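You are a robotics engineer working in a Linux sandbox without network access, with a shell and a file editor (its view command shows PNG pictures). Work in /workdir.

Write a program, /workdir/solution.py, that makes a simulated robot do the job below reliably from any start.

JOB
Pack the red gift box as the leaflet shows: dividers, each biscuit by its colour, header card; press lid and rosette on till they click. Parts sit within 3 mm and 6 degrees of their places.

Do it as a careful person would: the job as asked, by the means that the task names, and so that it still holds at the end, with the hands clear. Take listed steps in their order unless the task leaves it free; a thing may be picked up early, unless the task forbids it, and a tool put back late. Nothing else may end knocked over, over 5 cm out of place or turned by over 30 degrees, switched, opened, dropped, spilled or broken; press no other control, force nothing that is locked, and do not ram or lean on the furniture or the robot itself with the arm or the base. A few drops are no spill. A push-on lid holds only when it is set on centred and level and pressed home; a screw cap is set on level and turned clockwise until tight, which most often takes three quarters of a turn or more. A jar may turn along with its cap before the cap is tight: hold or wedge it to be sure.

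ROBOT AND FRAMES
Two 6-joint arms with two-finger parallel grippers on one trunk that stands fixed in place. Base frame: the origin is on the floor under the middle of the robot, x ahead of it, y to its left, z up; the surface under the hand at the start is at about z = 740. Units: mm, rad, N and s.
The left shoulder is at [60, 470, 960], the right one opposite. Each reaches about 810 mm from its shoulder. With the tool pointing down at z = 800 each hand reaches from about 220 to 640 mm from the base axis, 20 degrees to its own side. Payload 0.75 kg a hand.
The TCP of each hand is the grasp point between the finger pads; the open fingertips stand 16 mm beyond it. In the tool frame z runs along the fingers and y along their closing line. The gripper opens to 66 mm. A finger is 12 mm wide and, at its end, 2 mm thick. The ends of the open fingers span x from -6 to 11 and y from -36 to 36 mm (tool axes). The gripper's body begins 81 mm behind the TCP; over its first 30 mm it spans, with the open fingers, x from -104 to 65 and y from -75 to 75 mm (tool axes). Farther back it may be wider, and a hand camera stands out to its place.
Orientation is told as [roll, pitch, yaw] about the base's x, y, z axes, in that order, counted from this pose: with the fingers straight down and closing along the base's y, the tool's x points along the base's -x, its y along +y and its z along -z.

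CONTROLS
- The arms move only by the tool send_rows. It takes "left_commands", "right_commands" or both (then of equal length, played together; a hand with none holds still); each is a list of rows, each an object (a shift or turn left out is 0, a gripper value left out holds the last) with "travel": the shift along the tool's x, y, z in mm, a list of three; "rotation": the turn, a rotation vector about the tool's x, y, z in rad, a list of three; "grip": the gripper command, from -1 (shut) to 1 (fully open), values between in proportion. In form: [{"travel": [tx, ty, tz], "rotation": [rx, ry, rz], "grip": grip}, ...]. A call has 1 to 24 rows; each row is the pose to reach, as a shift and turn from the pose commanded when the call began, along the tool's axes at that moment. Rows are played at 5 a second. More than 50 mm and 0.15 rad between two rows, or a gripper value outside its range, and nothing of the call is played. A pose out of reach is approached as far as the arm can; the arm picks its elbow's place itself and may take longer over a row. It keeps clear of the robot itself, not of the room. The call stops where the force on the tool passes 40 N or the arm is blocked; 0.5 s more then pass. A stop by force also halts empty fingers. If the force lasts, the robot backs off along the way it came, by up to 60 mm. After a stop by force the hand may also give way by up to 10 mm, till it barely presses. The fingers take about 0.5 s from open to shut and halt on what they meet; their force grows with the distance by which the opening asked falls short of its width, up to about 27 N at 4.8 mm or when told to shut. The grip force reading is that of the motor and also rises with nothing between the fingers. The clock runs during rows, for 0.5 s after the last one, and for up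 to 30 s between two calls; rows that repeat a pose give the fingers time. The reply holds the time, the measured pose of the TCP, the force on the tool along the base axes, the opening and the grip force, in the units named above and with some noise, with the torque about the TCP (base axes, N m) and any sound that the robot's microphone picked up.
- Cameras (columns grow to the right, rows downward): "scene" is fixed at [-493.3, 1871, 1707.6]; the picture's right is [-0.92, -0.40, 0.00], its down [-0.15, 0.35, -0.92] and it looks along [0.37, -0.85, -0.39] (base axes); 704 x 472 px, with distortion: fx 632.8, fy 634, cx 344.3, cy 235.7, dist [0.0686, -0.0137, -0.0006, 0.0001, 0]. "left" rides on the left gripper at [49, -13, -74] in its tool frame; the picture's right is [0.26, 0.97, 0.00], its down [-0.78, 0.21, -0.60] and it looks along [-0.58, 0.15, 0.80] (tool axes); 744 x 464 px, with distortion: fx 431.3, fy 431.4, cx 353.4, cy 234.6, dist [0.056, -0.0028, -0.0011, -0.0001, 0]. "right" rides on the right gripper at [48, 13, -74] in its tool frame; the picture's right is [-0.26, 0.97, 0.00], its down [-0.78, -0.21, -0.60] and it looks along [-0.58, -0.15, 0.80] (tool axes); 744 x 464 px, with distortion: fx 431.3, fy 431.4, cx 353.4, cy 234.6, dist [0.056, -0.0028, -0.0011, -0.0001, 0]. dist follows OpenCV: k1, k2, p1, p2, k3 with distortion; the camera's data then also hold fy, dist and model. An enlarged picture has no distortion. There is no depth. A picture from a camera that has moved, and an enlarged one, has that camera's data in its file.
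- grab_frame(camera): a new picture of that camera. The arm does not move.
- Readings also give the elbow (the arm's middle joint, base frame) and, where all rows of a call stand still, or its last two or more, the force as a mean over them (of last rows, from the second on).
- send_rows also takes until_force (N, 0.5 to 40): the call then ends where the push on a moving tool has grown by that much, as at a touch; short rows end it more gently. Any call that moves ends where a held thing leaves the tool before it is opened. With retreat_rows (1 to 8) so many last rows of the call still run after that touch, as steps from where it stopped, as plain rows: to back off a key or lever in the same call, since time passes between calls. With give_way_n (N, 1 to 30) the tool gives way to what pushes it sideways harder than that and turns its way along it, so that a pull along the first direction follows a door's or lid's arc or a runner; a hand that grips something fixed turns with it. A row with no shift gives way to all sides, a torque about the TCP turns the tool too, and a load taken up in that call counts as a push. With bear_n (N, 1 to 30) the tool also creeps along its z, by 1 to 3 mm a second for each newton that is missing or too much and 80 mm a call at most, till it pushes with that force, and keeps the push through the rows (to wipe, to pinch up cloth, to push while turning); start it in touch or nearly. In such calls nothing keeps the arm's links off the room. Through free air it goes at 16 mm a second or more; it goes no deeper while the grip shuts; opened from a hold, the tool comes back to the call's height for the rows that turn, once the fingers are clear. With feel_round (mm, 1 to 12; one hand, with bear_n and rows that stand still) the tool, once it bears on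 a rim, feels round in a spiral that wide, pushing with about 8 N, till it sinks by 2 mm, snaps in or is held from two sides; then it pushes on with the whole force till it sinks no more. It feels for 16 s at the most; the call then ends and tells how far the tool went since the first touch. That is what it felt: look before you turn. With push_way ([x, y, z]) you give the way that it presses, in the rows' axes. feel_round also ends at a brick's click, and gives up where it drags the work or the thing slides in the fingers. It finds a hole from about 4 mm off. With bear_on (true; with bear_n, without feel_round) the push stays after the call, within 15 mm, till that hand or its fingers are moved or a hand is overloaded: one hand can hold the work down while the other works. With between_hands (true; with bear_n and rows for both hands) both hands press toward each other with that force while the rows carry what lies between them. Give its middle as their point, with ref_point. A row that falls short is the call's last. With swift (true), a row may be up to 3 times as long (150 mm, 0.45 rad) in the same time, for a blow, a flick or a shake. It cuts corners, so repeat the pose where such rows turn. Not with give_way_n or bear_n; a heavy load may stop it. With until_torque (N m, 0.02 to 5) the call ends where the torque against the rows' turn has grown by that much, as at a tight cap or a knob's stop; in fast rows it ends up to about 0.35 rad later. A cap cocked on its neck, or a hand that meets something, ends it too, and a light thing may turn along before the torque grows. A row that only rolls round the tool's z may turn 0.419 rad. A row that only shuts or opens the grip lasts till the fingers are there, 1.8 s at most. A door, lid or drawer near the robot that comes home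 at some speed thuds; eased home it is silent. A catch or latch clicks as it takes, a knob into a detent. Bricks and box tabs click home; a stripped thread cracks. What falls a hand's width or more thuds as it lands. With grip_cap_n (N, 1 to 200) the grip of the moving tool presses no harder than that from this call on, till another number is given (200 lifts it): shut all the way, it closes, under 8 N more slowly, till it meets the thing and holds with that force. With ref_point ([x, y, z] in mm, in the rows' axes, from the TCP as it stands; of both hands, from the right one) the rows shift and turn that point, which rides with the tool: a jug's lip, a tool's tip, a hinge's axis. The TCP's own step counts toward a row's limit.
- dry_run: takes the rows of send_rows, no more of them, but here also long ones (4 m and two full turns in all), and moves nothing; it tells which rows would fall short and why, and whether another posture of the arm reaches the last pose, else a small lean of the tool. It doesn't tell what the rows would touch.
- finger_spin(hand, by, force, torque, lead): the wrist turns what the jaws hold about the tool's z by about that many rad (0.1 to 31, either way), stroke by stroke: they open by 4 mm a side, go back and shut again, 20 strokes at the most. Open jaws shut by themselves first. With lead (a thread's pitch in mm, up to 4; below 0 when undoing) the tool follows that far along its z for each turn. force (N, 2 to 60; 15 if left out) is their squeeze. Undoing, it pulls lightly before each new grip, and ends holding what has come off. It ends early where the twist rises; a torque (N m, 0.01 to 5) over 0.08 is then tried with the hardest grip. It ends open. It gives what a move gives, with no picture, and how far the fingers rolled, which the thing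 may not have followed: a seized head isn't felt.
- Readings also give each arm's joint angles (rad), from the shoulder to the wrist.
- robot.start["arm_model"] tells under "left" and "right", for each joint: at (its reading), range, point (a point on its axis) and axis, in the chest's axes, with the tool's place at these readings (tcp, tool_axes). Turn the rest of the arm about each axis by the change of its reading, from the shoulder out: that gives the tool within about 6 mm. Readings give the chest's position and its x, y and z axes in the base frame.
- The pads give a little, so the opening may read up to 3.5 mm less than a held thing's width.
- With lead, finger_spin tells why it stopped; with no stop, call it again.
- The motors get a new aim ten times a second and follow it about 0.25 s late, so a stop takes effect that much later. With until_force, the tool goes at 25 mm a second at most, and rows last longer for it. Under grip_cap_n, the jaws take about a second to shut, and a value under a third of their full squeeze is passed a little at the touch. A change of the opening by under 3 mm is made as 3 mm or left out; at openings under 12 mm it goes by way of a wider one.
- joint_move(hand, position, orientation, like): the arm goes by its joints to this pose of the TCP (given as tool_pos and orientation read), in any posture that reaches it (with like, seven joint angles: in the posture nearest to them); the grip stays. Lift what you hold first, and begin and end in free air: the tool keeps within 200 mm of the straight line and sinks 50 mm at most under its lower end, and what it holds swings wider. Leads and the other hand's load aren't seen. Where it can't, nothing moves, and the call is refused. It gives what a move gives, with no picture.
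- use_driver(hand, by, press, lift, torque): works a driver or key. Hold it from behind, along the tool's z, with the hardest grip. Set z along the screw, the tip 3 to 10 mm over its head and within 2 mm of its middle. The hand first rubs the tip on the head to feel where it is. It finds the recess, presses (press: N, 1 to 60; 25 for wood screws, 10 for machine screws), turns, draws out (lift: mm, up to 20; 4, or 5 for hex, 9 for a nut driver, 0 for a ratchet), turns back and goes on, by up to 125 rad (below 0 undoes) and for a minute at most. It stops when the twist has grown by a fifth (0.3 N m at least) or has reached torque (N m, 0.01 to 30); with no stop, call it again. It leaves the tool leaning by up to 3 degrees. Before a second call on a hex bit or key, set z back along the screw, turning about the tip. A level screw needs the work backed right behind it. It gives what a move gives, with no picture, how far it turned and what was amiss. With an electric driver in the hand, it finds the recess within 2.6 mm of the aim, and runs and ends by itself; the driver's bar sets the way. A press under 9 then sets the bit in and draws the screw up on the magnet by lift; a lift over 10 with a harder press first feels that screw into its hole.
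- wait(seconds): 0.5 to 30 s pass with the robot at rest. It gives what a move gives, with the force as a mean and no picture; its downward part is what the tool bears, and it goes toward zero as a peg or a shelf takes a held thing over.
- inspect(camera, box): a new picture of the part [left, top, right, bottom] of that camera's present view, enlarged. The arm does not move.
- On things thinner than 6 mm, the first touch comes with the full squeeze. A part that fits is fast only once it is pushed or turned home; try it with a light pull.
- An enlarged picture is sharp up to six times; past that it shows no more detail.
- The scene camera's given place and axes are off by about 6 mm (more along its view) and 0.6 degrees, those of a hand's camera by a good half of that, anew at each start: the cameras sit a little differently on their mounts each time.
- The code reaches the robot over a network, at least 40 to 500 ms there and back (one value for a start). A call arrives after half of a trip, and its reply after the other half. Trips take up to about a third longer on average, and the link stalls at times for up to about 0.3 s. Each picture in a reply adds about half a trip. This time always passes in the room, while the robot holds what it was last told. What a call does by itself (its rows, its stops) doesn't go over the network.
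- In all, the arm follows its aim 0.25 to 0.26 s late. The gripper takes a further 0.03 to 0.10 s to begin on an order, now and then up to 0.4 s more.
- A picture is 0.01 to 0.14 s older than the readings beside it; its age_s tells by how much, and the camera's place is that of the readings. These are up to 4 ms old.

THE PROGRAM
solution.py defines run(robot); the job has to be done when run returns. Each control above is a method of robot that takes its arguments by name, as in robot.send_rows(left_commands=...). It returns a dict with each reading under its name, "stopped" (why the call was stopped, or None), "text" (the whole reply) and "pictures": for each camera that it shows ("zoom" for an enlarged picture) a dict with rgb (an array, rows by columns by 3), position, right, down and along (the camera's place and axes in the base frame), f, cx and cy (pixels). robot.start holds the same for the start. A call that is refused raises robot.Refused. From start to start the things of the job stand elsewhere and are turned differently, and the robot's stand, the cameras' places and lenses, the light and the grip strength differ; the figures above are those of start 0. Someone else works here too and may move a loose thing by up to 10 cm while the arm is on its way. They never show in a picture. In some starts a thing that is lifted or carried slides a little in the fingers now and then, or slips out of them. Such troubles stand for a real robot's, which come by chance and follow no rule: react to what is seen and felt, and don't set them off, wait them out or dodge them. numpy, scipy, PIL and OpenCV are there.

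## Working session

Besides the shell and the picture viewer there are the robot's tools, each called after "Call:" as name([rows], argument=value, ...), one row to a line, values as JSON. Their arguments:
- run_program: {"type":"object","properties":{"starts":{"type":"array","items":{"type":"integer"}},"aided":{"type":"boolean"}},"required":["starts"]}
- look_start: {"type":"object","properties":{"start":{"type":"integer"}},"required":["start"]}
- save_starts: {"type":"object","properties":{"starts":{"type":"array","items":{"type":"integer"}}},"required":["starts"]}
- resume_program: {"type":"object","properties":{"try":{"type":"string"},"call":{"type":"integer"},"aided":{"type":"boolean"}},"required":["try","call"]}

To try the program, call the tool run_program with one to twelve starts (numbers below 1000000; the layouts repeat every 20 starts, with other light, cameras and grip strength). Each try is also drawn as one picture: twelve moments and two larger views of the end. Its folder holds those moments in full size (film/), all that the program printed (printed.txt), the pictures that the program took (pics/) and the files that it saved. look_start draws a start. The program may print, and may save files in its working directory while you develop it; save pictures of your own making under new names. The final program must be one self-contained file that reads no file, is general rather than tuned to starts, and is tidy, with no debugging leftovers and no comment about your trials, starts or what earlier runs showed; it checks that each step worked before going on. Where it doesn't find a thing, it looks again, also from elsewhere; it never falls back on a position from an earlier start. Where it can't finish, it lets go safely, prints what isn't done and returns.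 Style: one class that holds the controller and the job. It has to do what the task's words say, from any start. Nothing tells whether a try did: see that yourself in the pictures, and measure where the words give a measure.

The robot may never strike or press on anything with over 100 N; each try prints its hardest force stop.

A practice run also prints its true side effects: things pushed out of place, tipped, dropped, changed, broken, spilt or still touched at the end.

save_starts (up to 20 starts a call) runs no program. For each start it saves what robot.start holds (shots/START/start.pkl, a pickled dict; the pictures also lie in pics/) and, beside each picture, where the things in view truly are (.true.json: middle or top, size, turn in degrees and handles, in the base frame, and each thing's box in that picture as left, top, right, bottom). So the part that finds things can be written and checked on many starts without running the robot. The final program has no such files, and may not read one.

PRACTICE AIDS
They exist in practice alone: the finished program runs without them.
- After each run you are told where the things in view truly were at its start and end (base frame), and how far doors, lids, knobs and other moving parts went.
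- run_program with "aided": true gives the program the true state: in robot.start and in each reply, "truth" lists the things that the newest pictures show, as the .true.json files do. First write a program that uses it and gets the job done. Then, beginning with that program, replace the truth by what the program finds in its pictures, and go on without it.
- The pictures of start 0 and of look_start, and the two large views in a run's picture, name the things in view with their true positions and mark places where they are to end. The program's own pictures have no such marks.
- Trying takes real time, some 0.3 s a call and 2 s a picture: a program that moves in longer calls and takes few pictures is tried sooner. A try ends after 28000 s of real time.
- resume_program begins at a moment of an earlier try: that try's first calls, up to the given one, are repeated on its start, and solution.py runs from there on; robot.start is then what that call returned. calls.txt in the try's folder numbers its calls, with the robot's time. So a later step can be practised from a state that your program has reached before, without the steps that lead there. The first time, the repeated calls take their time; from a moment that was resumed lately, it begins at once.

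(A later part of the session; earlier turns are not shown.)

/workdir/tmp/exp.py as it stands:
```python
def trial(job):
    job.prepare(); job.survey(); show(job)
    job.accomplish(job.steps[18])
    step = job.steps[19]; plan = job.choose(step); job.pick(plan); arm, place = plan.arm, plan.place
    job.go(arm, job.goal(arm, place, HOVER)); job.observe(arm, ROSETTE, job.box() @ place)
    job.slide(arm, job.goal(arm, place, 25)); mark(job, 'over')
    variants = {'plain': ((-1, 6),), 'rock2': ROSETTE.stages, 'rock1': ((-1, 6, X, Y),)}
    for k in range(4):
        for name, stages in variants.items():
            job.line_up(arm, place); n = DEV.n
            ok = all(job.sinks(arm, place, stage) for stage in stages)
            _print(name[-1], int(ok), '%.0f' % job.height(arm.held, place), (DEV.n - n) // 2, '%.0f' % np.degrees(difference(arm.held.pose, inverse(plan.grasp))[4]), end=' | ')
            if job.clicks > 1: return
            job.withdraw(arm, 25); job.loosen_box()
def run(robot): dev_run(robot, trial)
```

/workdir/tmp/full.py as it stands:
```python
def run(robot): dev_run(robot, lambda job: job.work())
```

View /workdir/tmp/a.jpg

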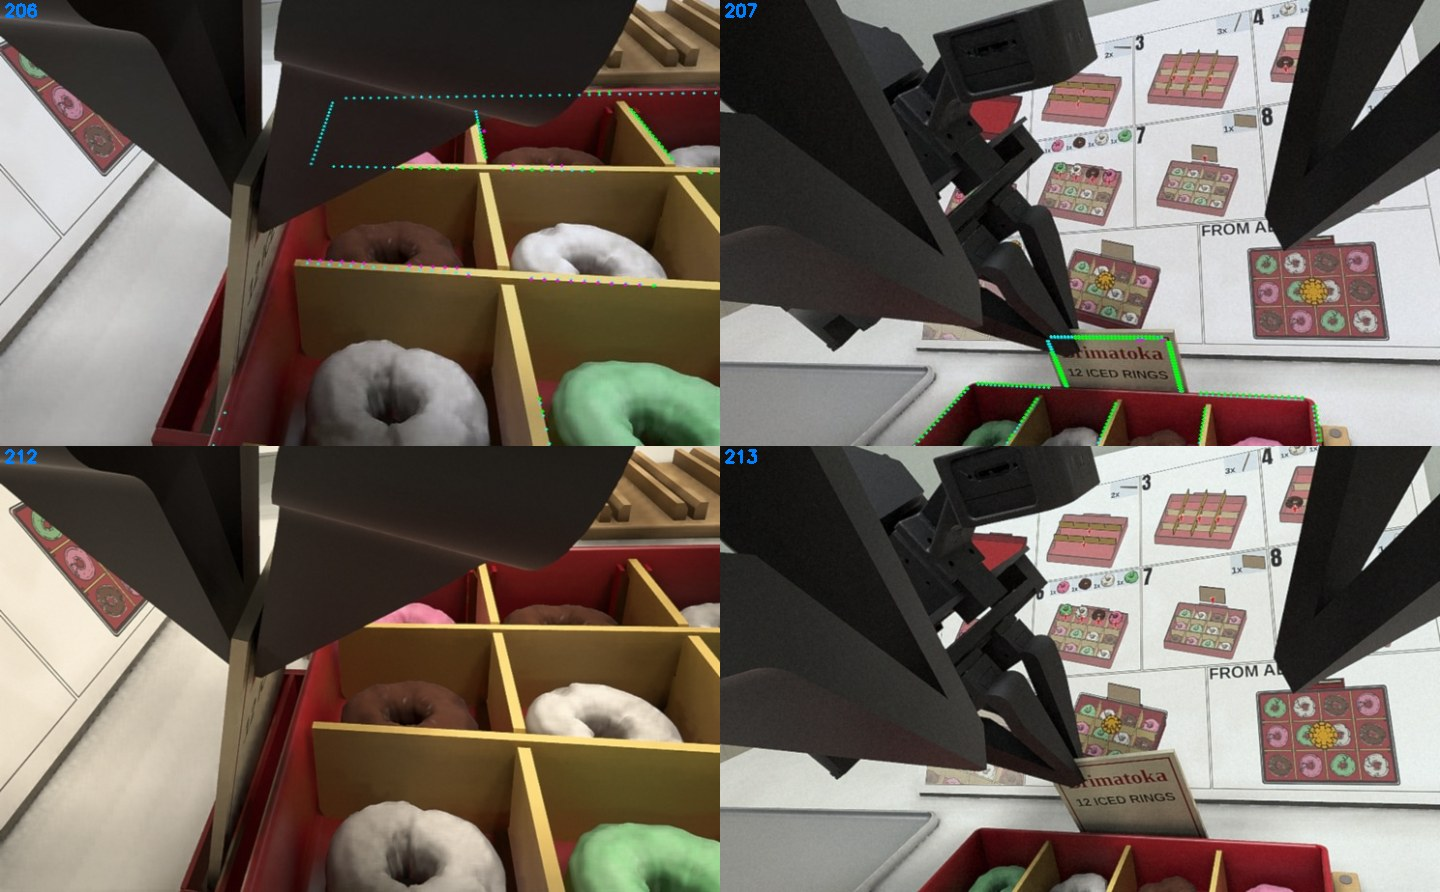

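```bash
cd /workdir; wc -l src/*.py tmp/hooks.py tmp/full.py tmp/exp.py; cat src/geo.py src/arm.py
```

```text
   127 src/arm.py
    83 src/geo.py
   435 src/job1.py
   120 src/job2.py
   400 src/job3.py
   121 src/job4.py
     4 src/job5.py
   356 src/things.py
   280 src/vis.py
   164 tmp/hooks.py
     1 tmp/full.py
    15 tmp/exp.py
  2106 total
import functools
import itertools
from types import SimpleNamespace as Record

import cv2
import numpy as np
from scipy.spatial.distance import cdist
from scipy.spatial.transform import Rotation

X, Y, Z = np.eye(3)
DOWN = np.diag([-1.0, 1.0, -1.0])


# ---------------------------------------------------------------- poses

def turn(vector):
    """Rotation matrix of a rotation vector."""
    return cv2.Rodrigues(np.asarray(vector, float))[0]


def about(axis, angle):
    return turn(np.multiply(axis, angle))


def turn_vector(matrix):
    return Rotation.from_matrix(matrix[:3, :3]).as_rotvec()


def pose(place=(0, 0, 0), axes=np.eye(3)):
    result = np.eye(4)
    result[:3, :3] = axes
    result[:3, 3] = place
    return result


def twist(six):
    """Pose made of a shift and a rotation vector."""
    return pose(six[:3], turn(six[3:6]))


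def six_of(frame):
    return np.r_[frame[:3, 3], turn_vector(frame)]


def small_twist(frame):
    return np.r_[frame[:3, 3], frame[2, 1], frame[0, 2], frame[1, 0]]


def inverse(frame):
    return pose(-frame[:3, 3] @ frame[:3, :3], frame[:3, :3].T)


def carry(frame, points):
    return np.asarray(points, float) @ frame[:3, :3].T + frame[:3, 3]


def unit(vectors):
    vectors = np.asarray(vectors, float)
    return vectors / np.maximum(np.linalg.norm(vectors, axis=-1, keepdims=True), 1e-9)


def shifted(frame, shift):
    return pose(frame[:3, 3] + shift, frame[:3, :3])


def blend(first, second, share):
    """The pose that lies this share of the way from the first to the second."""
    axes = turn(share * turn_vector(second[:3, :3] @ first[:3, :3].T)) @ first[:3, :3]
    return pose(first[:3, 3] + share * (second[:3, 3] - first[:3, 3]), axes)


def difference(frame, other):
    """Shift and turn, in base axes, that take the other pose to this one."""
    return np.r_[frame[:3, 3] - other[:3, 3], turn_vector(frame[:3, :3] @ other[:3, :3].T)]


def yaw_of(frame):
    return np.arctan2(frame[1, 0] - frame[0, 1], frame[0, 0] + frame[1, 1])


def hand_axes(yaw, tilt=0.0):
    """The fingers point down, then swing forward by the tilt, away from the hand's camera."""
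    return about(Z, yaw) @ about(Y, -tilt) @ DOWN


# ---------------------------------------------------------------- the arms

JOINTS = [0, 1, 3, 4, 5, 6]
WRIST_REACH = 603.0
SPARE = 0.07
FRICTION = np.array([0.003, 0.0195, 0.0075, 0.003, 0.004, 0.004])
STICKING = np.array([0.3, 0.6, 0.3, 0.0, 0.0, 0.0])
SAG = np.array([-4.8e-5, -2.0e-5])


def read_pose(reply, name):
    axes = Rotation.from_euler("xyz", reply[name + "_orientation"]).as_matrix() @ DOWN
    return pose(reply[name + "_tool_pos"], axes)


def make_arm(start, name, first):
    """An arm's links and its state; its calibration begins at this index of the belief."""
    model = start["arm_model"][name]
    _, shoulder, _, elbow, _, wrist, _ = np.array(model["point"])
    chest = pose(start["chest position"], Rotation.from_matrix(np.transpose(start["chest axes"])).as_matrix())
    upper, outward = elbow - shoulder, unit((wrist - shoulder) * (1, 1, 0))
    lens = make_view(start["pictures"][name])
    return Record(name=name, side=np.sign(shoulder[1]), base=chest @ pose(shoulder), upper=np.linalg.norm(upper),
                  fore=np.linalg.norm(wrist - elbow), hand=np.linalg.norm(model["tcp"] - wrist),
                  bend=np.arctan2(upper @ outward, upper[2]) - model["at"][1], limits=np.array(model["range"])[JOINTS],
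                  offsets=slice(first, first + 6), shift=slice(first + 6, first + 9),
                  mounting=slice(first + 9, first + 15), flex=slice(first + 15, first + 21),
                  mount=inverse(read_pose(start, name)) @ lens.read, lens=lens,
                  lead=np.array([FRICTION, -FRICTION]), aim=None, joints=None, gap=None, load=None, held=None,
                  stopped=True, parked=False, balance=np.ones(3))


def forward(arm, joints):
    """The tool's pose as it is read at these joint angles."""
    upper, fore = joints[1] + arm.bend, joints[1] + joints[2]
    waist = about(Z, joints[0])
    axes = waist @ about(Y, fore) @ about(Z, joints[3]) @ about(Y, joints[4]) @ about(Z, joints[5])
    wrist = waist @ (arm.upper * np.array([np.sin(upper), 0, np.cos(upper)])
                     + arm.fore * np.array([np.sin(fore), 0, np.cos(fore)]))
    return arm.base @ pose(wrist + arm.hand * axes[:, 2], axes)


def backward(arm, tool, reach=np.inf):
    """The joint angles at which this pose is read, or None beyond the reach."""
    local = inverse(arm.base) @ tool
    wrist = local[:3, 3] - arm.hand * local[:3, 2]
    span = np.linalg.norm(wrist)
    if not 150 < span <= reach:
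        return None
    waist, polar = np.arctan2(wrist[1], wrist[0]), np.arccos(wrist[2] / span)
    upper = polar - np.arccos(min(1.0, (arm.upper ** 2 + span ** 2 - arm.fore ** 2) / (2 * arm.upper * span)))
    fore = polar + np.arccos(min(1.0, (arm.fore ** 2 + span ** 2 - arm.upper ** 2) / (2 * arm.fore * span)))
    rest = (about(Z, waist) @ about(Y, fore)).T @ local[:3, :3]
    return np.array([waist, upper - arm.bend, fore - upper + arm.bend, np.arctan2(rest[1, 2], rest[0, 2]),
                     np.arccos(np.clip(rest[2, 2], -1, 1)), np.arctan2(rest[2, 1], -rest[2, 0])])


def jacobian(arm, joints):
    """Shift and turn of the tool, in base axes, for each joint."""
    tool = forward(arm, joints)
    return np.column_stack([difference(forward(arm, joints + step), tool) / 1e-5 for step in 1e-5 * np.eye(6)])


def sag(arm, joints):
    """How far the command stands from a joint that rests in the middle of its friction."""
    tool = forward(arm, joints)
    radius = np.linalg.norm((tool[:3, 3] - 120 * tool[:3, 2] - arm.base[:3, 3])[:2])
    levers = np.array([radius, radius - arm.upper * np.sin(joints[1] + arm.bend)])
    return np.r_[0, SAG * levers, 0, 0, 0]


# ---------------------------------------------------------------- room for the hands

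def wire(*corners, spacing=14.0):
    """Points along the lines that join these corners."""
    corners = np.array(corners, float)
    return np.vstack([np.linspace(a, b, int(np.linalg.norm(b - a) / spacing) + 2)[:-1]
                      for a, b in zip(corners, corners[1:])] + [corners[-1:]])


def hand_points(gap):
    """Points on the fingers, the rail, the housing and the camera, in the tool's frame."""
    half = gap / 2
    side = np.vstack([wire((-1, half + 2, 16), (-7, half + 9, 0), (-29, half + 27, -48), spacing=3.0),
                      wire((9, half + 2, 16), (12, half + 9, 0), (17, half + 18, -20), (28, half + 27, -45), spacing=3.0),
                      wire((-1, half, 16), (-29, half + 3, -48)), wire((9, half, 16), (28, half + 3, -45)),
                      wire((-25, 0, -68), (-25, 77, -68), (25, 77, -68), (25, 0, -68)),
                      wire((-25, 0, -104), (-25, 77, -104), (25, 77, -104), (25, 0, -104), spacing=25.0),
                      wire((-85, 23, -85), (-108, 23, -97), (-106, 23, -135), spacing=25.0),
                      [(52, 8, -62), (52, 23, -62), (66, 8, -76), (66, 23, -76), (28, 28, -200), (-28, 28, -200)]])
    return np.vstack([side, side * (1, -1, 1)])


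def arm_points(arm, joints):
    """A few points on the hand and the forearm."""
    tool = forward(arm, joints)
    polar = joints[1] + arm.bend
    elbow = carry(arm.base, about(Z, joints[0]) @ (arm.upper * np.array([np.sin(polar), 0, np.cos(polar)])))
    hand = carry(tool, [(0, 30, 10), (0, -30, 10), (0, 45, -40), (0, -45, -40), (0, 65, -85), (0, -65, -85),
                        (0, 0, -85), (45, 0, -75), (-45, 0, -110), (-90, 0, -110), (0, 0, -145)])
    return np.vstack([hand, wire(tool[:3, 3] - arm.hand * tool[:3, 2], elbow, spacing=50.0)])


def block(frame, half, middle=(0, 0, 0)):
    return inverse(frame @ pose(middle)), np.array(half, float)


def clearance(points, blocks):
    """Least distance of the points from the blocks; below zero inside one."""
    least = np.inf
    for into, half in blocks:
        beyond = np.abs(carry(into, points)) - half
        least = min(least, np.min(np.linalg.norm(np.maximum(beyond, 0), axis=1) + np.minimum(beyond.max(1), 0)))
    return least


def crossed(eye, points, blocks, reach):
    """Whether the lines of sight to the points pass through a block, up to reach mm behind the points."""
    hit = np.zeros(len(points), bool)
    for into, half in blocks:
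        start = carry(into, eye)
        way = carry(into, points) - start + 1e-6
        near, far = np.sort([(-half - start) / way, (half - start) / way], 0)
        hit |= np.maximum(near.max(1), 0) < np.minimum(far.min(1), 1 + reach / np.linalg.norm(way, axis=1))
    return hit
```

```bash
cd /workdir; cat src/things.py
```

```text
# ---------------------------------------------------------------- the things

TABLE = 740.0
TABLE_TOP = (490.0, 0.0), (290.0, 620.0)
WORKPLACE = 238.0, 600.0
CELL = 1.5
GLANCING = 0.6
LEAFLET = Record(half_width=210.0, length=300.0, lean=0.525)
ICINGS = {"brown": is_brown, "pink": is_pink, "green": is_green, "white": is_white}
ICING_EDGES = {colour: white_edge if test is is_white else icing_edge(test) for colour, test in ICINGS.items()}
CARD_FRAME = 33.65, 31.7
KNOB = 16.5
BISCUIT_RINGS = [(12.4, 2.5, 5.8), (11.5, -1.4, 6.7)]
ROSETTE_RINGS = [(18.3, 0.0, 3.4), (12.0, 7.0, 3.4), (9.0, -10.0, 3.4)]
FINGER = np.array([(-1, 0, 16), (8, 0, 16), (-1, 2, 16), (9, 2, 16), (-25, 6, -48), (-25, 26, -48), (21, 28, -45), (18, 8, -45)])
BOX = Record(half=(74.1, 98.2), height=36.5, wall=3.0, floor=4.0, pitch=48.0, pocket=87.3, pocket_top=20.5)


def finger_outline(gap):
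    """Edges of both fingers in the tool's frame."""
    def outline(eye):
        edges = []
        for side in (1, -1):
            def at(x, y, z):
                return x, side * (gap / 2 + y), z
            if side * eye[1] < gap / 2 - 4:
                edges.append(line(at(-1.98, 0.13, 14), at(-19.40, 4.98, -34), -X, dark_edge, spacing=2.0))
                edges.append(line(at(0, -0.07, 16), at(7, -0.07, 16), Z, dark_edge, spacing=1.0))
            edges.append(line(at(9.07, 2.59, 14), at(14.64, 14.86, -14), X, dark_edge, spacing=1.5))
        return edges
    return outline


def box_outline(eye):
    """The box's silhouette, without the pocket and without the foot of a wall that is seen at a glancing angle."""
    half_x, half_y = BOX.half
    edges = prism(eye, rectangle(half_x - 1, half_y - 1), Z, 1.5, BOX.height - 1, red_edge, bevel=1.0, trim=3.0)
    for edge in edges:
        points, rays = edge.points, eye - edge.points
        outward = np.sum(rays * edge.outward * (1, 1, 0), 1)
        thin(edge, ((points[:, 0] < half_x - 3) | (np.abs(points[:, 1]) > 44))
             & ((points[:, 2] > 2) | (outward > GLANCING * rays[:, 2])))
    return edges


def divider_outline(thing, eye):
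    """In the wooden rack only the upper part shows; in the box, or from the divider's own plane, only the top."""
    _, length, height = thing.kind.half
    corners = [(0, length, -height), (0, length, height), (0, -length, height), (0, -length, -height)]
    test = yellow_edge if thing.packed or thing.lodged or thing.arm else pure_yellow_edge
    edges = prism(eye, corners, X, -1.2, 1.2, test, spacing=2.5, trim=2.0)
    edgewise = abs(eye[0]) < 0.25 * np.linalg.norm(eye)
    lowest = height - 1 if thing.packed or thing.lodged or edgewise else -height - 1 if thing.arm else -8
    for edge in edges:
        thin(edge, edge.points[:, 2] > lowest)
    return edges


def card_outline(thing, eye):
    """Both edges of the frame that is printed on the face in view; in its stand or pocket, only the upper part."""
    face = np.sign(eye[0])
    corners = [np.array((face, y * CARD_FRAME[0], z * CARD_FRAME[1])) for y, z in ((1, -1), (1, 1), (-1, 1), (-1, -1))]
    edges, lowest = [], -35 if thing.arm and not thing.lodged else -14
    for start, end in zip(corners, corners[1:] + corners[:1]):
        way = unit(end - start)
        for outward in (np.cross(way, X), np.cross(X, way)):
            edges.append(line(start + 2 * way + 0.5 * outward, end - 2 * way + 0.5 * outward, outward, ink_edge, spacing=2.0))
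    for edge in edges:
        thin(edge, (edge.points[:, 2] > lowest) & (abs(eye[0]) > 0.25 * np.linalg.norm(eye)))
    return edges


def biscuit_outline(thing, eye):
    """In the box, the lower half is lost in shadow."""
    return turned(eye, BISCUIT_RINGS[:1 if thing.packed else 2], ICING_EDGES[thing.colour], 0.8)


def lid_outline(thing, eye):
    rim = prism(eye, rectangle(*thing.kind.half[:2]), Z, -thing.kind.rest, 0.0, clear_edge, spacing=4.0, trim=6.0)
    return rim + turned(eye, [(8.0, 1.0, 1.0), (8.0, KNOB - 1.3, 1.0)], red_edge)


def rosette_outline(thing, eye):
    return turned(eye, ROSETTE_RINGS, yellow_edge, 0.8)


# ---------------------------------------------------------------- maps of the table

def colours_at(view, points):
    """The colours that a picture shows at these points, and where they count."""
    seen = carry(inverse(view.camera), points)
    pixels = np.clip(project(view, seen), -100, 2000)
    return sample(view.rgb, pixels), (seen[..., 2] > 20) & (sample(view.free, pixels) > 0.99)


def level_grid(area, height, cell=CELL):
    """Points over an area, given as its middle and half its size: rows run along y, columns along x."""
    xs, ys = (middle + np.arange(-half, half + cell / 2, cell) for middle, half in zip(*area))
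    return np.stack(np.broadcast_arrays(xs[None], ys[:, None], TABLE + height), -1)


def plan_view(view, points):
    """The picture laid on a level grid. It counts where the camera looks down on it steeply enough."""
    rgb, counts = colours_at(view, points)
    rays = view.camera[:3, 3] - points
    return rgb, counts & (np.hypot(rays[..., 0], rays[..., 1]) < 1.7 * rays[..., 2])


def blobs(views, area, heights, test, share=0.7):
    """Patches that pass the test at all these heights in this share of the pictures: each one's pose, length and width."""
    mask = True
    for height in heights:
        points, votes, seen = level_grid(area, height), 0, 0
        for view in views:
            rgb, counts = plan_view(view, points)
            votes, seen = votes + (grow(test(rgb) & counts, 3) & counts), seen + counts
        mask = mask & (votes > share * seen)
    mask = cv2.morphologyEx(mask.astype(np.uint8), cv2.MORPH_CLOSE, np.ones((4, 4), np.uint8))
    for contour in cv2.findContours(mask, cv2.RETR_EXTERNAL, cv2.CHAIN_APPROX_SIMPLE)[0]:
        middle, size, angle = cv2.minAreaRect(contour)
        yaw = np.radians(angle - 90 * (size[0] > size[1]))
        place = points[0, 0] + CELL * np.r_[middle, 0] - (CELL / 2, CELL / 2, 0)
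        yield pose(place, about(Z, (yaw + np.pi / 2) % np.pi - np.pi / 2)), CELL * max(size), CELL * min(size)


def edge_field(view, points):
    """Edges of a plan view as complex numbers that turn twice as fast as their normals, and where they count."""
    rgb, counts = plan_view(view, points)
    smooth = cv2.GaussianBlur(np.log(rgb + 20), (0, 0), 0.8)
    slope = cv2.Sobel(smooth, -1, 1, 0) + 1j * cv2.Sobel(smooth, -1, 0, 1)
    counts = ~grow(~counts, 3)
    return counts * np.sum(slope ** 2, -1) / (np.sum(np.abs(slope) ** 2, -1) + 0.25 ** 2), counts


def bare_spots(views, area, radius):
    """Places round which one of the pictures shows a plain surface, nearest to the robot's middle line first."""
    points = level_grid(area, 2.0)
    bare = np.zeros(points.shape[:2], bool)
    for view in views:
        field, counts = edge_field(view, points)
        edges = np.hypot(cv2.blur(field.real, (3, 3)), cv2.blur(field.imag, (3, 3))) > 0.45
        plain = np.pad(counts & ~edges & is_white(plan_view(view, points)[0]), 1).astype(np.uint8)
        bare |= CELL * cv2.distanceTransform(plain, cv2.DIST_L2, 5)[1:-1, 1:-1] > radius
    return sorted(points[::8, ::8][bare[::8, ::8]], key=lambda point: point[0] + 1.5 * abs(point[1]))


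def spot_box(views):
    """Where a red rectangle of the box's size fits best: its pose, and how well it fits."""
    cell, evidence = 5.0, 0.0
    points = level_grid(TABLE_TOP, 25.0, cell)
    for view in views:
        rgb, counts = colours_at(view, points)
        evidence = evidence + counts * np.where(is_red(rgb), 1.0, -1.0)
    evidence = np.clip(evidence, -1, 1).astype(np.float32)
    grid = np.stack(np.meshgrid(*[np.arange(-30, 31) * cell] * 2), -1)
    best = (-np.inf, None)
    for yaw in np.radians(np.arange(-88, 90, 4)):
        beyond = np.max(np.abs(grid @ about(Z, yaw)[:2, :2]) - BOX.half, -1)
        kernel = np.select([beyond < 3, beyond < 25], [1.0, -0.5], 0.0).astype(np.float32)
        score = cv2.filter2D(np.maximum(evidence, 0), -1, kernel, borderType=cv2.BORDER_CONSTANT) \
            + cv2.filter2D(np.minimum(evidence, 0), -1, np.maximum(kernel, 0) / 2, borderType=cv2.BORDER_CONSTANT)
        at = np.unravel_index(score.argmax(), score.shape)
        best = max(best, (score[at] / np.sum(kernel > 0) - 0.02 * abs(yaw), pose((*points[at][:2], TABLE), about(Z, yaw))),
                   key=lambda entry: entry[0])
    return best[::-1]


def spot_leaflet(views, box):
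    """The leaflet's pose: that of the leaning plane behind the box on which the pictures agree about the print."""
    grid = np.stack(np.broadcast_arrays(0.0, np.arange(-400.0, 401, 5)[None], np.arange(15.0, 170, 5)[:, None]), -1)

    def inks(frame, points):
        shown = [colours_at(view, carry(frame, points)) for view in views]
        counts = np.array([counts for _, counts in shown])
        ink = np.array([np.clip(redness(rgb), 0, 0.3) for rgb, _ in shown])
        mean = np.sum(ink * counts, 0) / np.maximum(counts.sum(0), 1)
        return mean, np.sum(np.abs(ink - mean) * counts, 0) / np.maximum(counts.sum(0), 1)

    frames = [box @ pose((behind, 0, 0), about(Z, yaw) @ about(Y, LEAFLET.lean))
              for behind in np.arange(100, 200, 6) for yaw in np.radians(np.arange(-9, 10, 3))]
    frame = min(frames, key=lambda frame: inks(frame, grid[:, 55:-55])[1].mean())
    mean, spread = inks(frame, grid)
    printed = np.convolve(np.maximum(mean - 2 * spread, 0).sum(0), np.ones(int(2 * LEAFLET.half_width / 5) - 6), "same")
    return frame @ pose((0, np.mean(grid[0, printed > 0.99 * printed.max(), 1]), 0))


def spot_dividers(views, area, kind):
    """Along each golden line, a divider is the stretch of its length that is seen to end on both sides."""
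    top, half, reach = kind.rest + kind.half[2] - 1, int(kind.half[1]), 220
    strip = np.stack(np.broadcast_arrays(np.arange(-6.0, 7)[None], np.arange(-reach, reach + 1.0)[:, None], 0), -1)
    middles = np.arange(half + 20, 2 * reach - half - 20)
    for frame, length, width in blobs(views, area, (top - 2, kind.rest - 2), is_gold, 0.55):
        if length > 60 and width < 28:
            frame = pose((*frame[:2, 3], TABLE + top), frame[:3, :3])
            shown = [plan_view(view, carry(frame, strip)) for view in views]
            votes = sum((is_gold(rgb) & counts).any(1) & counts.all(1) for rgb, counts in shown)
            seen = sum(counts.all(1) for _, counts in shown)
            inside, beyond = (np.convolve(np.where(seen, votes / np.maximum(seen, 1), unseen), np.ones(20) / 20, "same")
                              for unseen in (0, 1))
            ends = np.array([inside[middles + side * (half - 9)] - beyond[middles + side * (half + 11)] for side in (1, -1)])
            best = np.argmax(ends.sum(0))
            if ends[:, best].min() > 0.5 and inside[middles[best] - half + 15:middles[best] + half - 15].min() > 0.6:
                yield frame @ pose((0, middles[best] - reach, 0)), None


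def spot_card(views, area, kind):
    """The card is found by its wooden stand and by the cream that rises over it."""
    cream = [frame[:2, 3] for frame, length, _ in blobs(views, area, (kind.rest - 8, kind.rest + 26), is_cream) if length > 40]
    for frame, length, width in blobs(views, area, [8.0], is_wood):
        if 44 < length < 80 and 10 < width < 42 and any(np.linalg.norm(place - frame[:2, 3]) < 25 for place in cream):
            yield frame, None


def spot_rosette(views, area, kind):
    for frame, length, width in blobs(views, area, [kind.rest], is_yellow):
        if 38 < width and length < 68:
            yield pose(frame[:3, 3]), None


def spot_lid(views, area, kind):
    """The lid is found by its knob; its yaw is that at which its rim lies on the most edges."""
    for frame, length, width in blobs(views, area, [kind.rest + 7], is_red):
        if 10 < width < 23 and length < 36:
            points = level_grid((frame[:2, 3], (132, 132)), kind.rest - 2)
            field, counts = (sum(layers) for layers in zip(*(edge_field(view, points) for view in views)))
            field = field / np.maximum(counts, 1)
            rim = prism(1e4 * Z, rectangle(*kind.half[:2]), Z, 0, 0, None)
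            on_rim, normals = (np.vstack([getattr(edge, key) for edge in rim]) @ (1, 1j, 0) for key in ("points", "outward"))

            def score(yaw):
                cells = np.outer((0.98, 1.0, 1.02), on_rim) * np.exp(1j * yaw) / CELL + len(points) // 2 * (1 + 1j)
                found = field[np.rint(cells.imag).astype(int), np.rint(cells.real).astype(int)]
                return np.mean(np.max(np.real(found * np.conj(normals * np.exp(1j * yaw)) ** 2), 0))

            yaw = max(np.radians(np.arange(-90, 90)), key=score)
            if score(yaw) > 0.1:
                yield pose(frame[:3, 3], about(Z, yaw)), None


def spot_biscuits(views, area, kind):
    """Biscuits are found by their round edges, outside and at the hole, and named by their icing."""
    points = level_grid(area, kind.rest + 1)
    steps = np.arange(-16, 17) * CELL
    offsets = steps[None] + 1j * steps[:, None]
    outer, inner = (np.exp(-((np.abs(offsets) - radius) / 2) ** 2) for radius in (18.8, 4.5))
    rims, double = 0.8 * outer / outer.sum() + 0.2 * inner / inner.sum(), np.exp(2j * np.angle(offsets))
    field, seen = (sum(layers) for layers in zip(*(edge_field(view, points) for view in views)))
    field = field / np.maximum(seen, 1)
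    kernels = [rims * double * (1 + np.cos(np.angle(double) - way)) for way in np.radians([0, 90, 180, 270])]
    score = np.min([sum(cv2.filter2D(np.array(part(field), float), -1, part(kernel)) for part in (np.real, np.imag))
                    for kernel in kernels], 0)
    peaks = (score == cv2.dilate(score, np.ones((31, 31)))) & (score > 0.3)
    icing = (11 * circle(48) + 5 * Z)[None]
    for place in points[peaks][np.argsort(-score[peaks])]:
        rgb = np.vstack([rgb[counts] for rgb, counts in (plan_view(view, place + icing) for view in views)])
        for colour, test in ICINGS.items():
            if len(rgb) and np.mean(test(rgb)) > 0.6:
                yield pose(place), colour


def spot_hole(views, place):
    """The middle of a biscuit that lies near this place, by the shade in its hole; or None."""
    points = level_grid((place[:2], (20, 20)), place[2] - TABLE + 6.5, 0.4)
    radius = np.linalg.norm(points[..., :2] - place[:2], axis=-1)
    hole, ring = radius < 5, np.abs(radius - 9.5) < 2.5
    scores = [cv2.filter2D(np.log(np.minimum(rgb[..., 1], np.median(rgb[ring, 1])) + 10), -1, ring / ring.sum() - hole / hole.sum())
              for rgb, counts in (plan_view(view, points) for view in views) if counts[radius < 15].mean() > 0.95]
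    score = np.mean(scores, 0) * (radius < 8) if scores else 0 * radius
    return np.r_[points[np.unravel_index(score.argmax(), score.shape)][:2], place[2]] if score.max() > 0.2 else None


# ---------------------------------------------------------------- kinds of parts

def grasps(height, offsets, tilts, yaws, cost=0.0):
    """Poses of the fingertips in a part's frame, each with what speaks against it."""
    return [(pose((0, offset, height), hand_axes(yaw, tilt)), cost + 3 * tilt ** 2 + (offset / 70) ** 2)
            for offset, tilt, yaw in itertools.product(offsets, tilts, yaws)]


HALF_TURNS = 0.0, np.pi
DIAGONALS = np.radians([45, 135, -45, -135])
ALL_ROUND = np.radians(np.arange(0, 360, 15))
TILTS = 0.0, 0.15, 0.3, 0.45, 0.6, 0.75

# A part's frame lies at its middle, z up, and a flat part's x is its normal; the lid's lies at the foot of its knob.
#   rest: height of that frame over the table where the part is laid out
#   loose, gripped, seated: doubt about its pose there, in the fingers and in its place
#   taken, set: turns about z that change nothing where it is taken and where it is set
#   grasps, offer: how it is held to be set down, and to be handed to the other hand
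#   width, opening, parting, squeeze: for the fingers
#   entry: height over its place at which it begins to enter
#   stages: for each stage of the way in, the height aimed at, the height to get under, and the shifts by which it is rocked
#   astray: how far off it may be on that way
LONG = Record(name="long divider", half=(1.0, 95.0, 14.0), rest=22.0, outline=divider_outline, spot=spot_dividers,
              loose=(5, 1, 0.7, 0.004, 0.015, 0.03), gripped=(3, 0.15, 3, 0.002, 0.06, 0.002),
              seated=(0.6, 0.3, 3, 0.03, 0.03, 0.006), taken=HALF_TURNS, set=HALF_TURNS,
              grasps=grasps(-2.5, (24, -24, -62, -72), (-0.3, -0.15, *TILTS), [np.pi / 2])
              + grasps(0.5, (-58, -64), (0.53, 0.6, 0.68, 0.75), [np.pi / 2], 0.8),
              offer=grasps(-2.5, [-80], [0.75], [np.pi / 2]),
              width=2.0, opening=13.0, parting=13.0, squeeze=200,
              entry=34.0, stages=((29, 31.3, 0.6 * Y), (20, 23, 1.3 * X), (0, 10)), astray=(4, 5, 12, 0.12, 0.08, 0.03))
SHORT = Record(**{**vars(LONG), "name": "short divider", "half": (1.0, 70.5, 14.0),
                  "grasps": grasps(-2.5, (0, 4, -40, -45), (-0.3, -0.15, *TILTS), [np.pi / 2]),
                  "offer": grasps(-2.5, [-60], [0.85], [np.pi / 2])})
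BISCUIT = Record(name="biscuit", half=(18.5, 18.5, 8.0), rest=12.0, outline=biscuit_outline, spot=spot_biscuits,
                 loose=(6, 6, 0.3, 1e-3, 1e-3, 1e-3), gripped=(3, 0.3, 1.5, 1e-3, 1e-3, 1e-3),
                 seated=(3, 3, 0.1, 1e-3, 1e-3, 1e-3), taken=ALL_ROUND, set=DIAGONALS,
                 grasps=grasps(-1.0, [0], TILTS, [0]), width=37.0, opening=52.0, parting=42.0, squeeze=4, entry=34.0)
CARD = Record(name="card", half=(1.0, 37.0, 35.0), rest=43.0, outline=card_outline, spot=spot_card,
              loose=(8, 4, 0.7, 0.004, 0.04, 0.06), gripped=LONG.gripped,
              seated=(1.5, 1, 4, 0.03, 0.08, 0.01), taken=HALF_TURNS, set=HALF_TURNS,
              grasps=grasps(19.0, (0, -12, -22), (*TILTS, 0.9), [np.pi / 2]),
              width=2.0, opening=16.0, parting=16.0, squeeze=200,
              entry=17.0, stages=((9, 12.5, 1.3 * X + 0.6 * Y), (0, 8)), astray=(3, 5, 8, 0.1, 0.08, 0.05))
LID = Record(name="lid", half=(77.5, 101.5, 9.0), rest=9.0, outline=lid_outline, spot=spot_lid,
             loose=(5, 5, 0.6, 0.003, 0.003, 0.03), gripped=(1.5, 0.4, 2, 0.02, 0.04, 0.02),
             seated=(0.7, 0.7, 1, 0.003, 0.003, 0.005), taken=HALF_TURNS, set=HALF_TURNS,
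             grasps=grasps(4.0, [0], TILTS, ALL_ROUND[:12]), width=18.0, opening=34.0, parting=34.0, squeeze=200,
             entry=9.0, stages=((-4, 5),), astray=(3.0, 3.0, 4.0, 0.03, 0.03, 0.03))
ROSETTE = Record(name="rosette", half=(22.0, 22.0, 13.0), rest=13.0, outline=rosette_outline, spot=spot_rosette,
                 loose=(6, 6, 0.6, 0.01, 0.01, 0.01), gripped=(3, 1.0, 2, 0.02, 0.06, 0.01),
                 seated=(1, 1, 3, 0.02, 0.02, 0.01), taken=ALL_ROUND, set=ALL_ROUND,
                 grasps=grasps(-4.0, [0], TILTS, [0]), width=43.0, opening=60.0, parting=56.0, squeeze=20,
                 entry=15.0, stages=((8, 12, X, Y), (-1, 6, 0.8 * X, 0.8 * Y)), astray=(3.0, 3.0, 8.0, 0.1, 0.1, np.pi))
DIVIDERS = LONG, SHORT
FLAT = LONG, SHORT, CARD
KINDS = LONG, SHORT, LID, ROSETTE, CARD, BISCUIT
BISCUIT_GAP = 35.0
BISCUIT_PLAY = 2.2
CARD_LEANS = 0.12, 0.24, 0.36
TOUCHES = grasps(0.0, [0], TILTS[:4], ALL_ROUND[::2])
MEETINGS = [pose((x, y, 110), about(Z, yaw)) for yaw in (0.75, 0.4, 0.0, -0.4) for x in (-135, -95) for y in (-30, 30)]

# The leaflet's rows of biscuits from near to far, each from left to right.
ROWS = ("brown", "pink", "green", "white"), ("pink", "green", "white", "brown"), ("green", "white", "brown", "pink")


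def leaned(place, angle):
    """The card's place in the box's frame, turned about the card's foot so that its top comes towards the box."""
    foot = carry(place, -CARD.half[2] * Z)
    return pose(foot) @ pose(axes=about(Y, -angle)) @ pose(-foot) @ place


def leaflet_steps():
    """The parts in the leaflet's order, each with its place in the box's frame."""
    def step(kind, x, y, z, yaw=0.0, colour=None):
        return Record(kind=kind, colour=colour, place=pose((x, y, z), about(Z, yaw)), thing=None)

    pitch, floor, lid = BOX.pitch, BOX.floor, BOX.height + 1
    return [*(step(LONG, side * pitch / 2, 0, floor + LONG.half[2]) for side in (1, -1)),
            *(step(SHORT, 0, side * pitch, floor + SHORT.half[2], np.pi / 2) for side in (1, 0, -1)),
            *(step(BISCUIT, (i - 1) * pitch, (1.5 - k) * pitch, floor + BISCUIT.half[2], colour=colour)
              for i, row in enumerate(ROWS) for k, colour in enumerate(row)),
            step(CARD, BOX.pocket, 0, floor + CARD.half[2]), step(LID, 0, 0, lid), step(ROSETTE, 0, 0, lid + KNOB - 1)]
```

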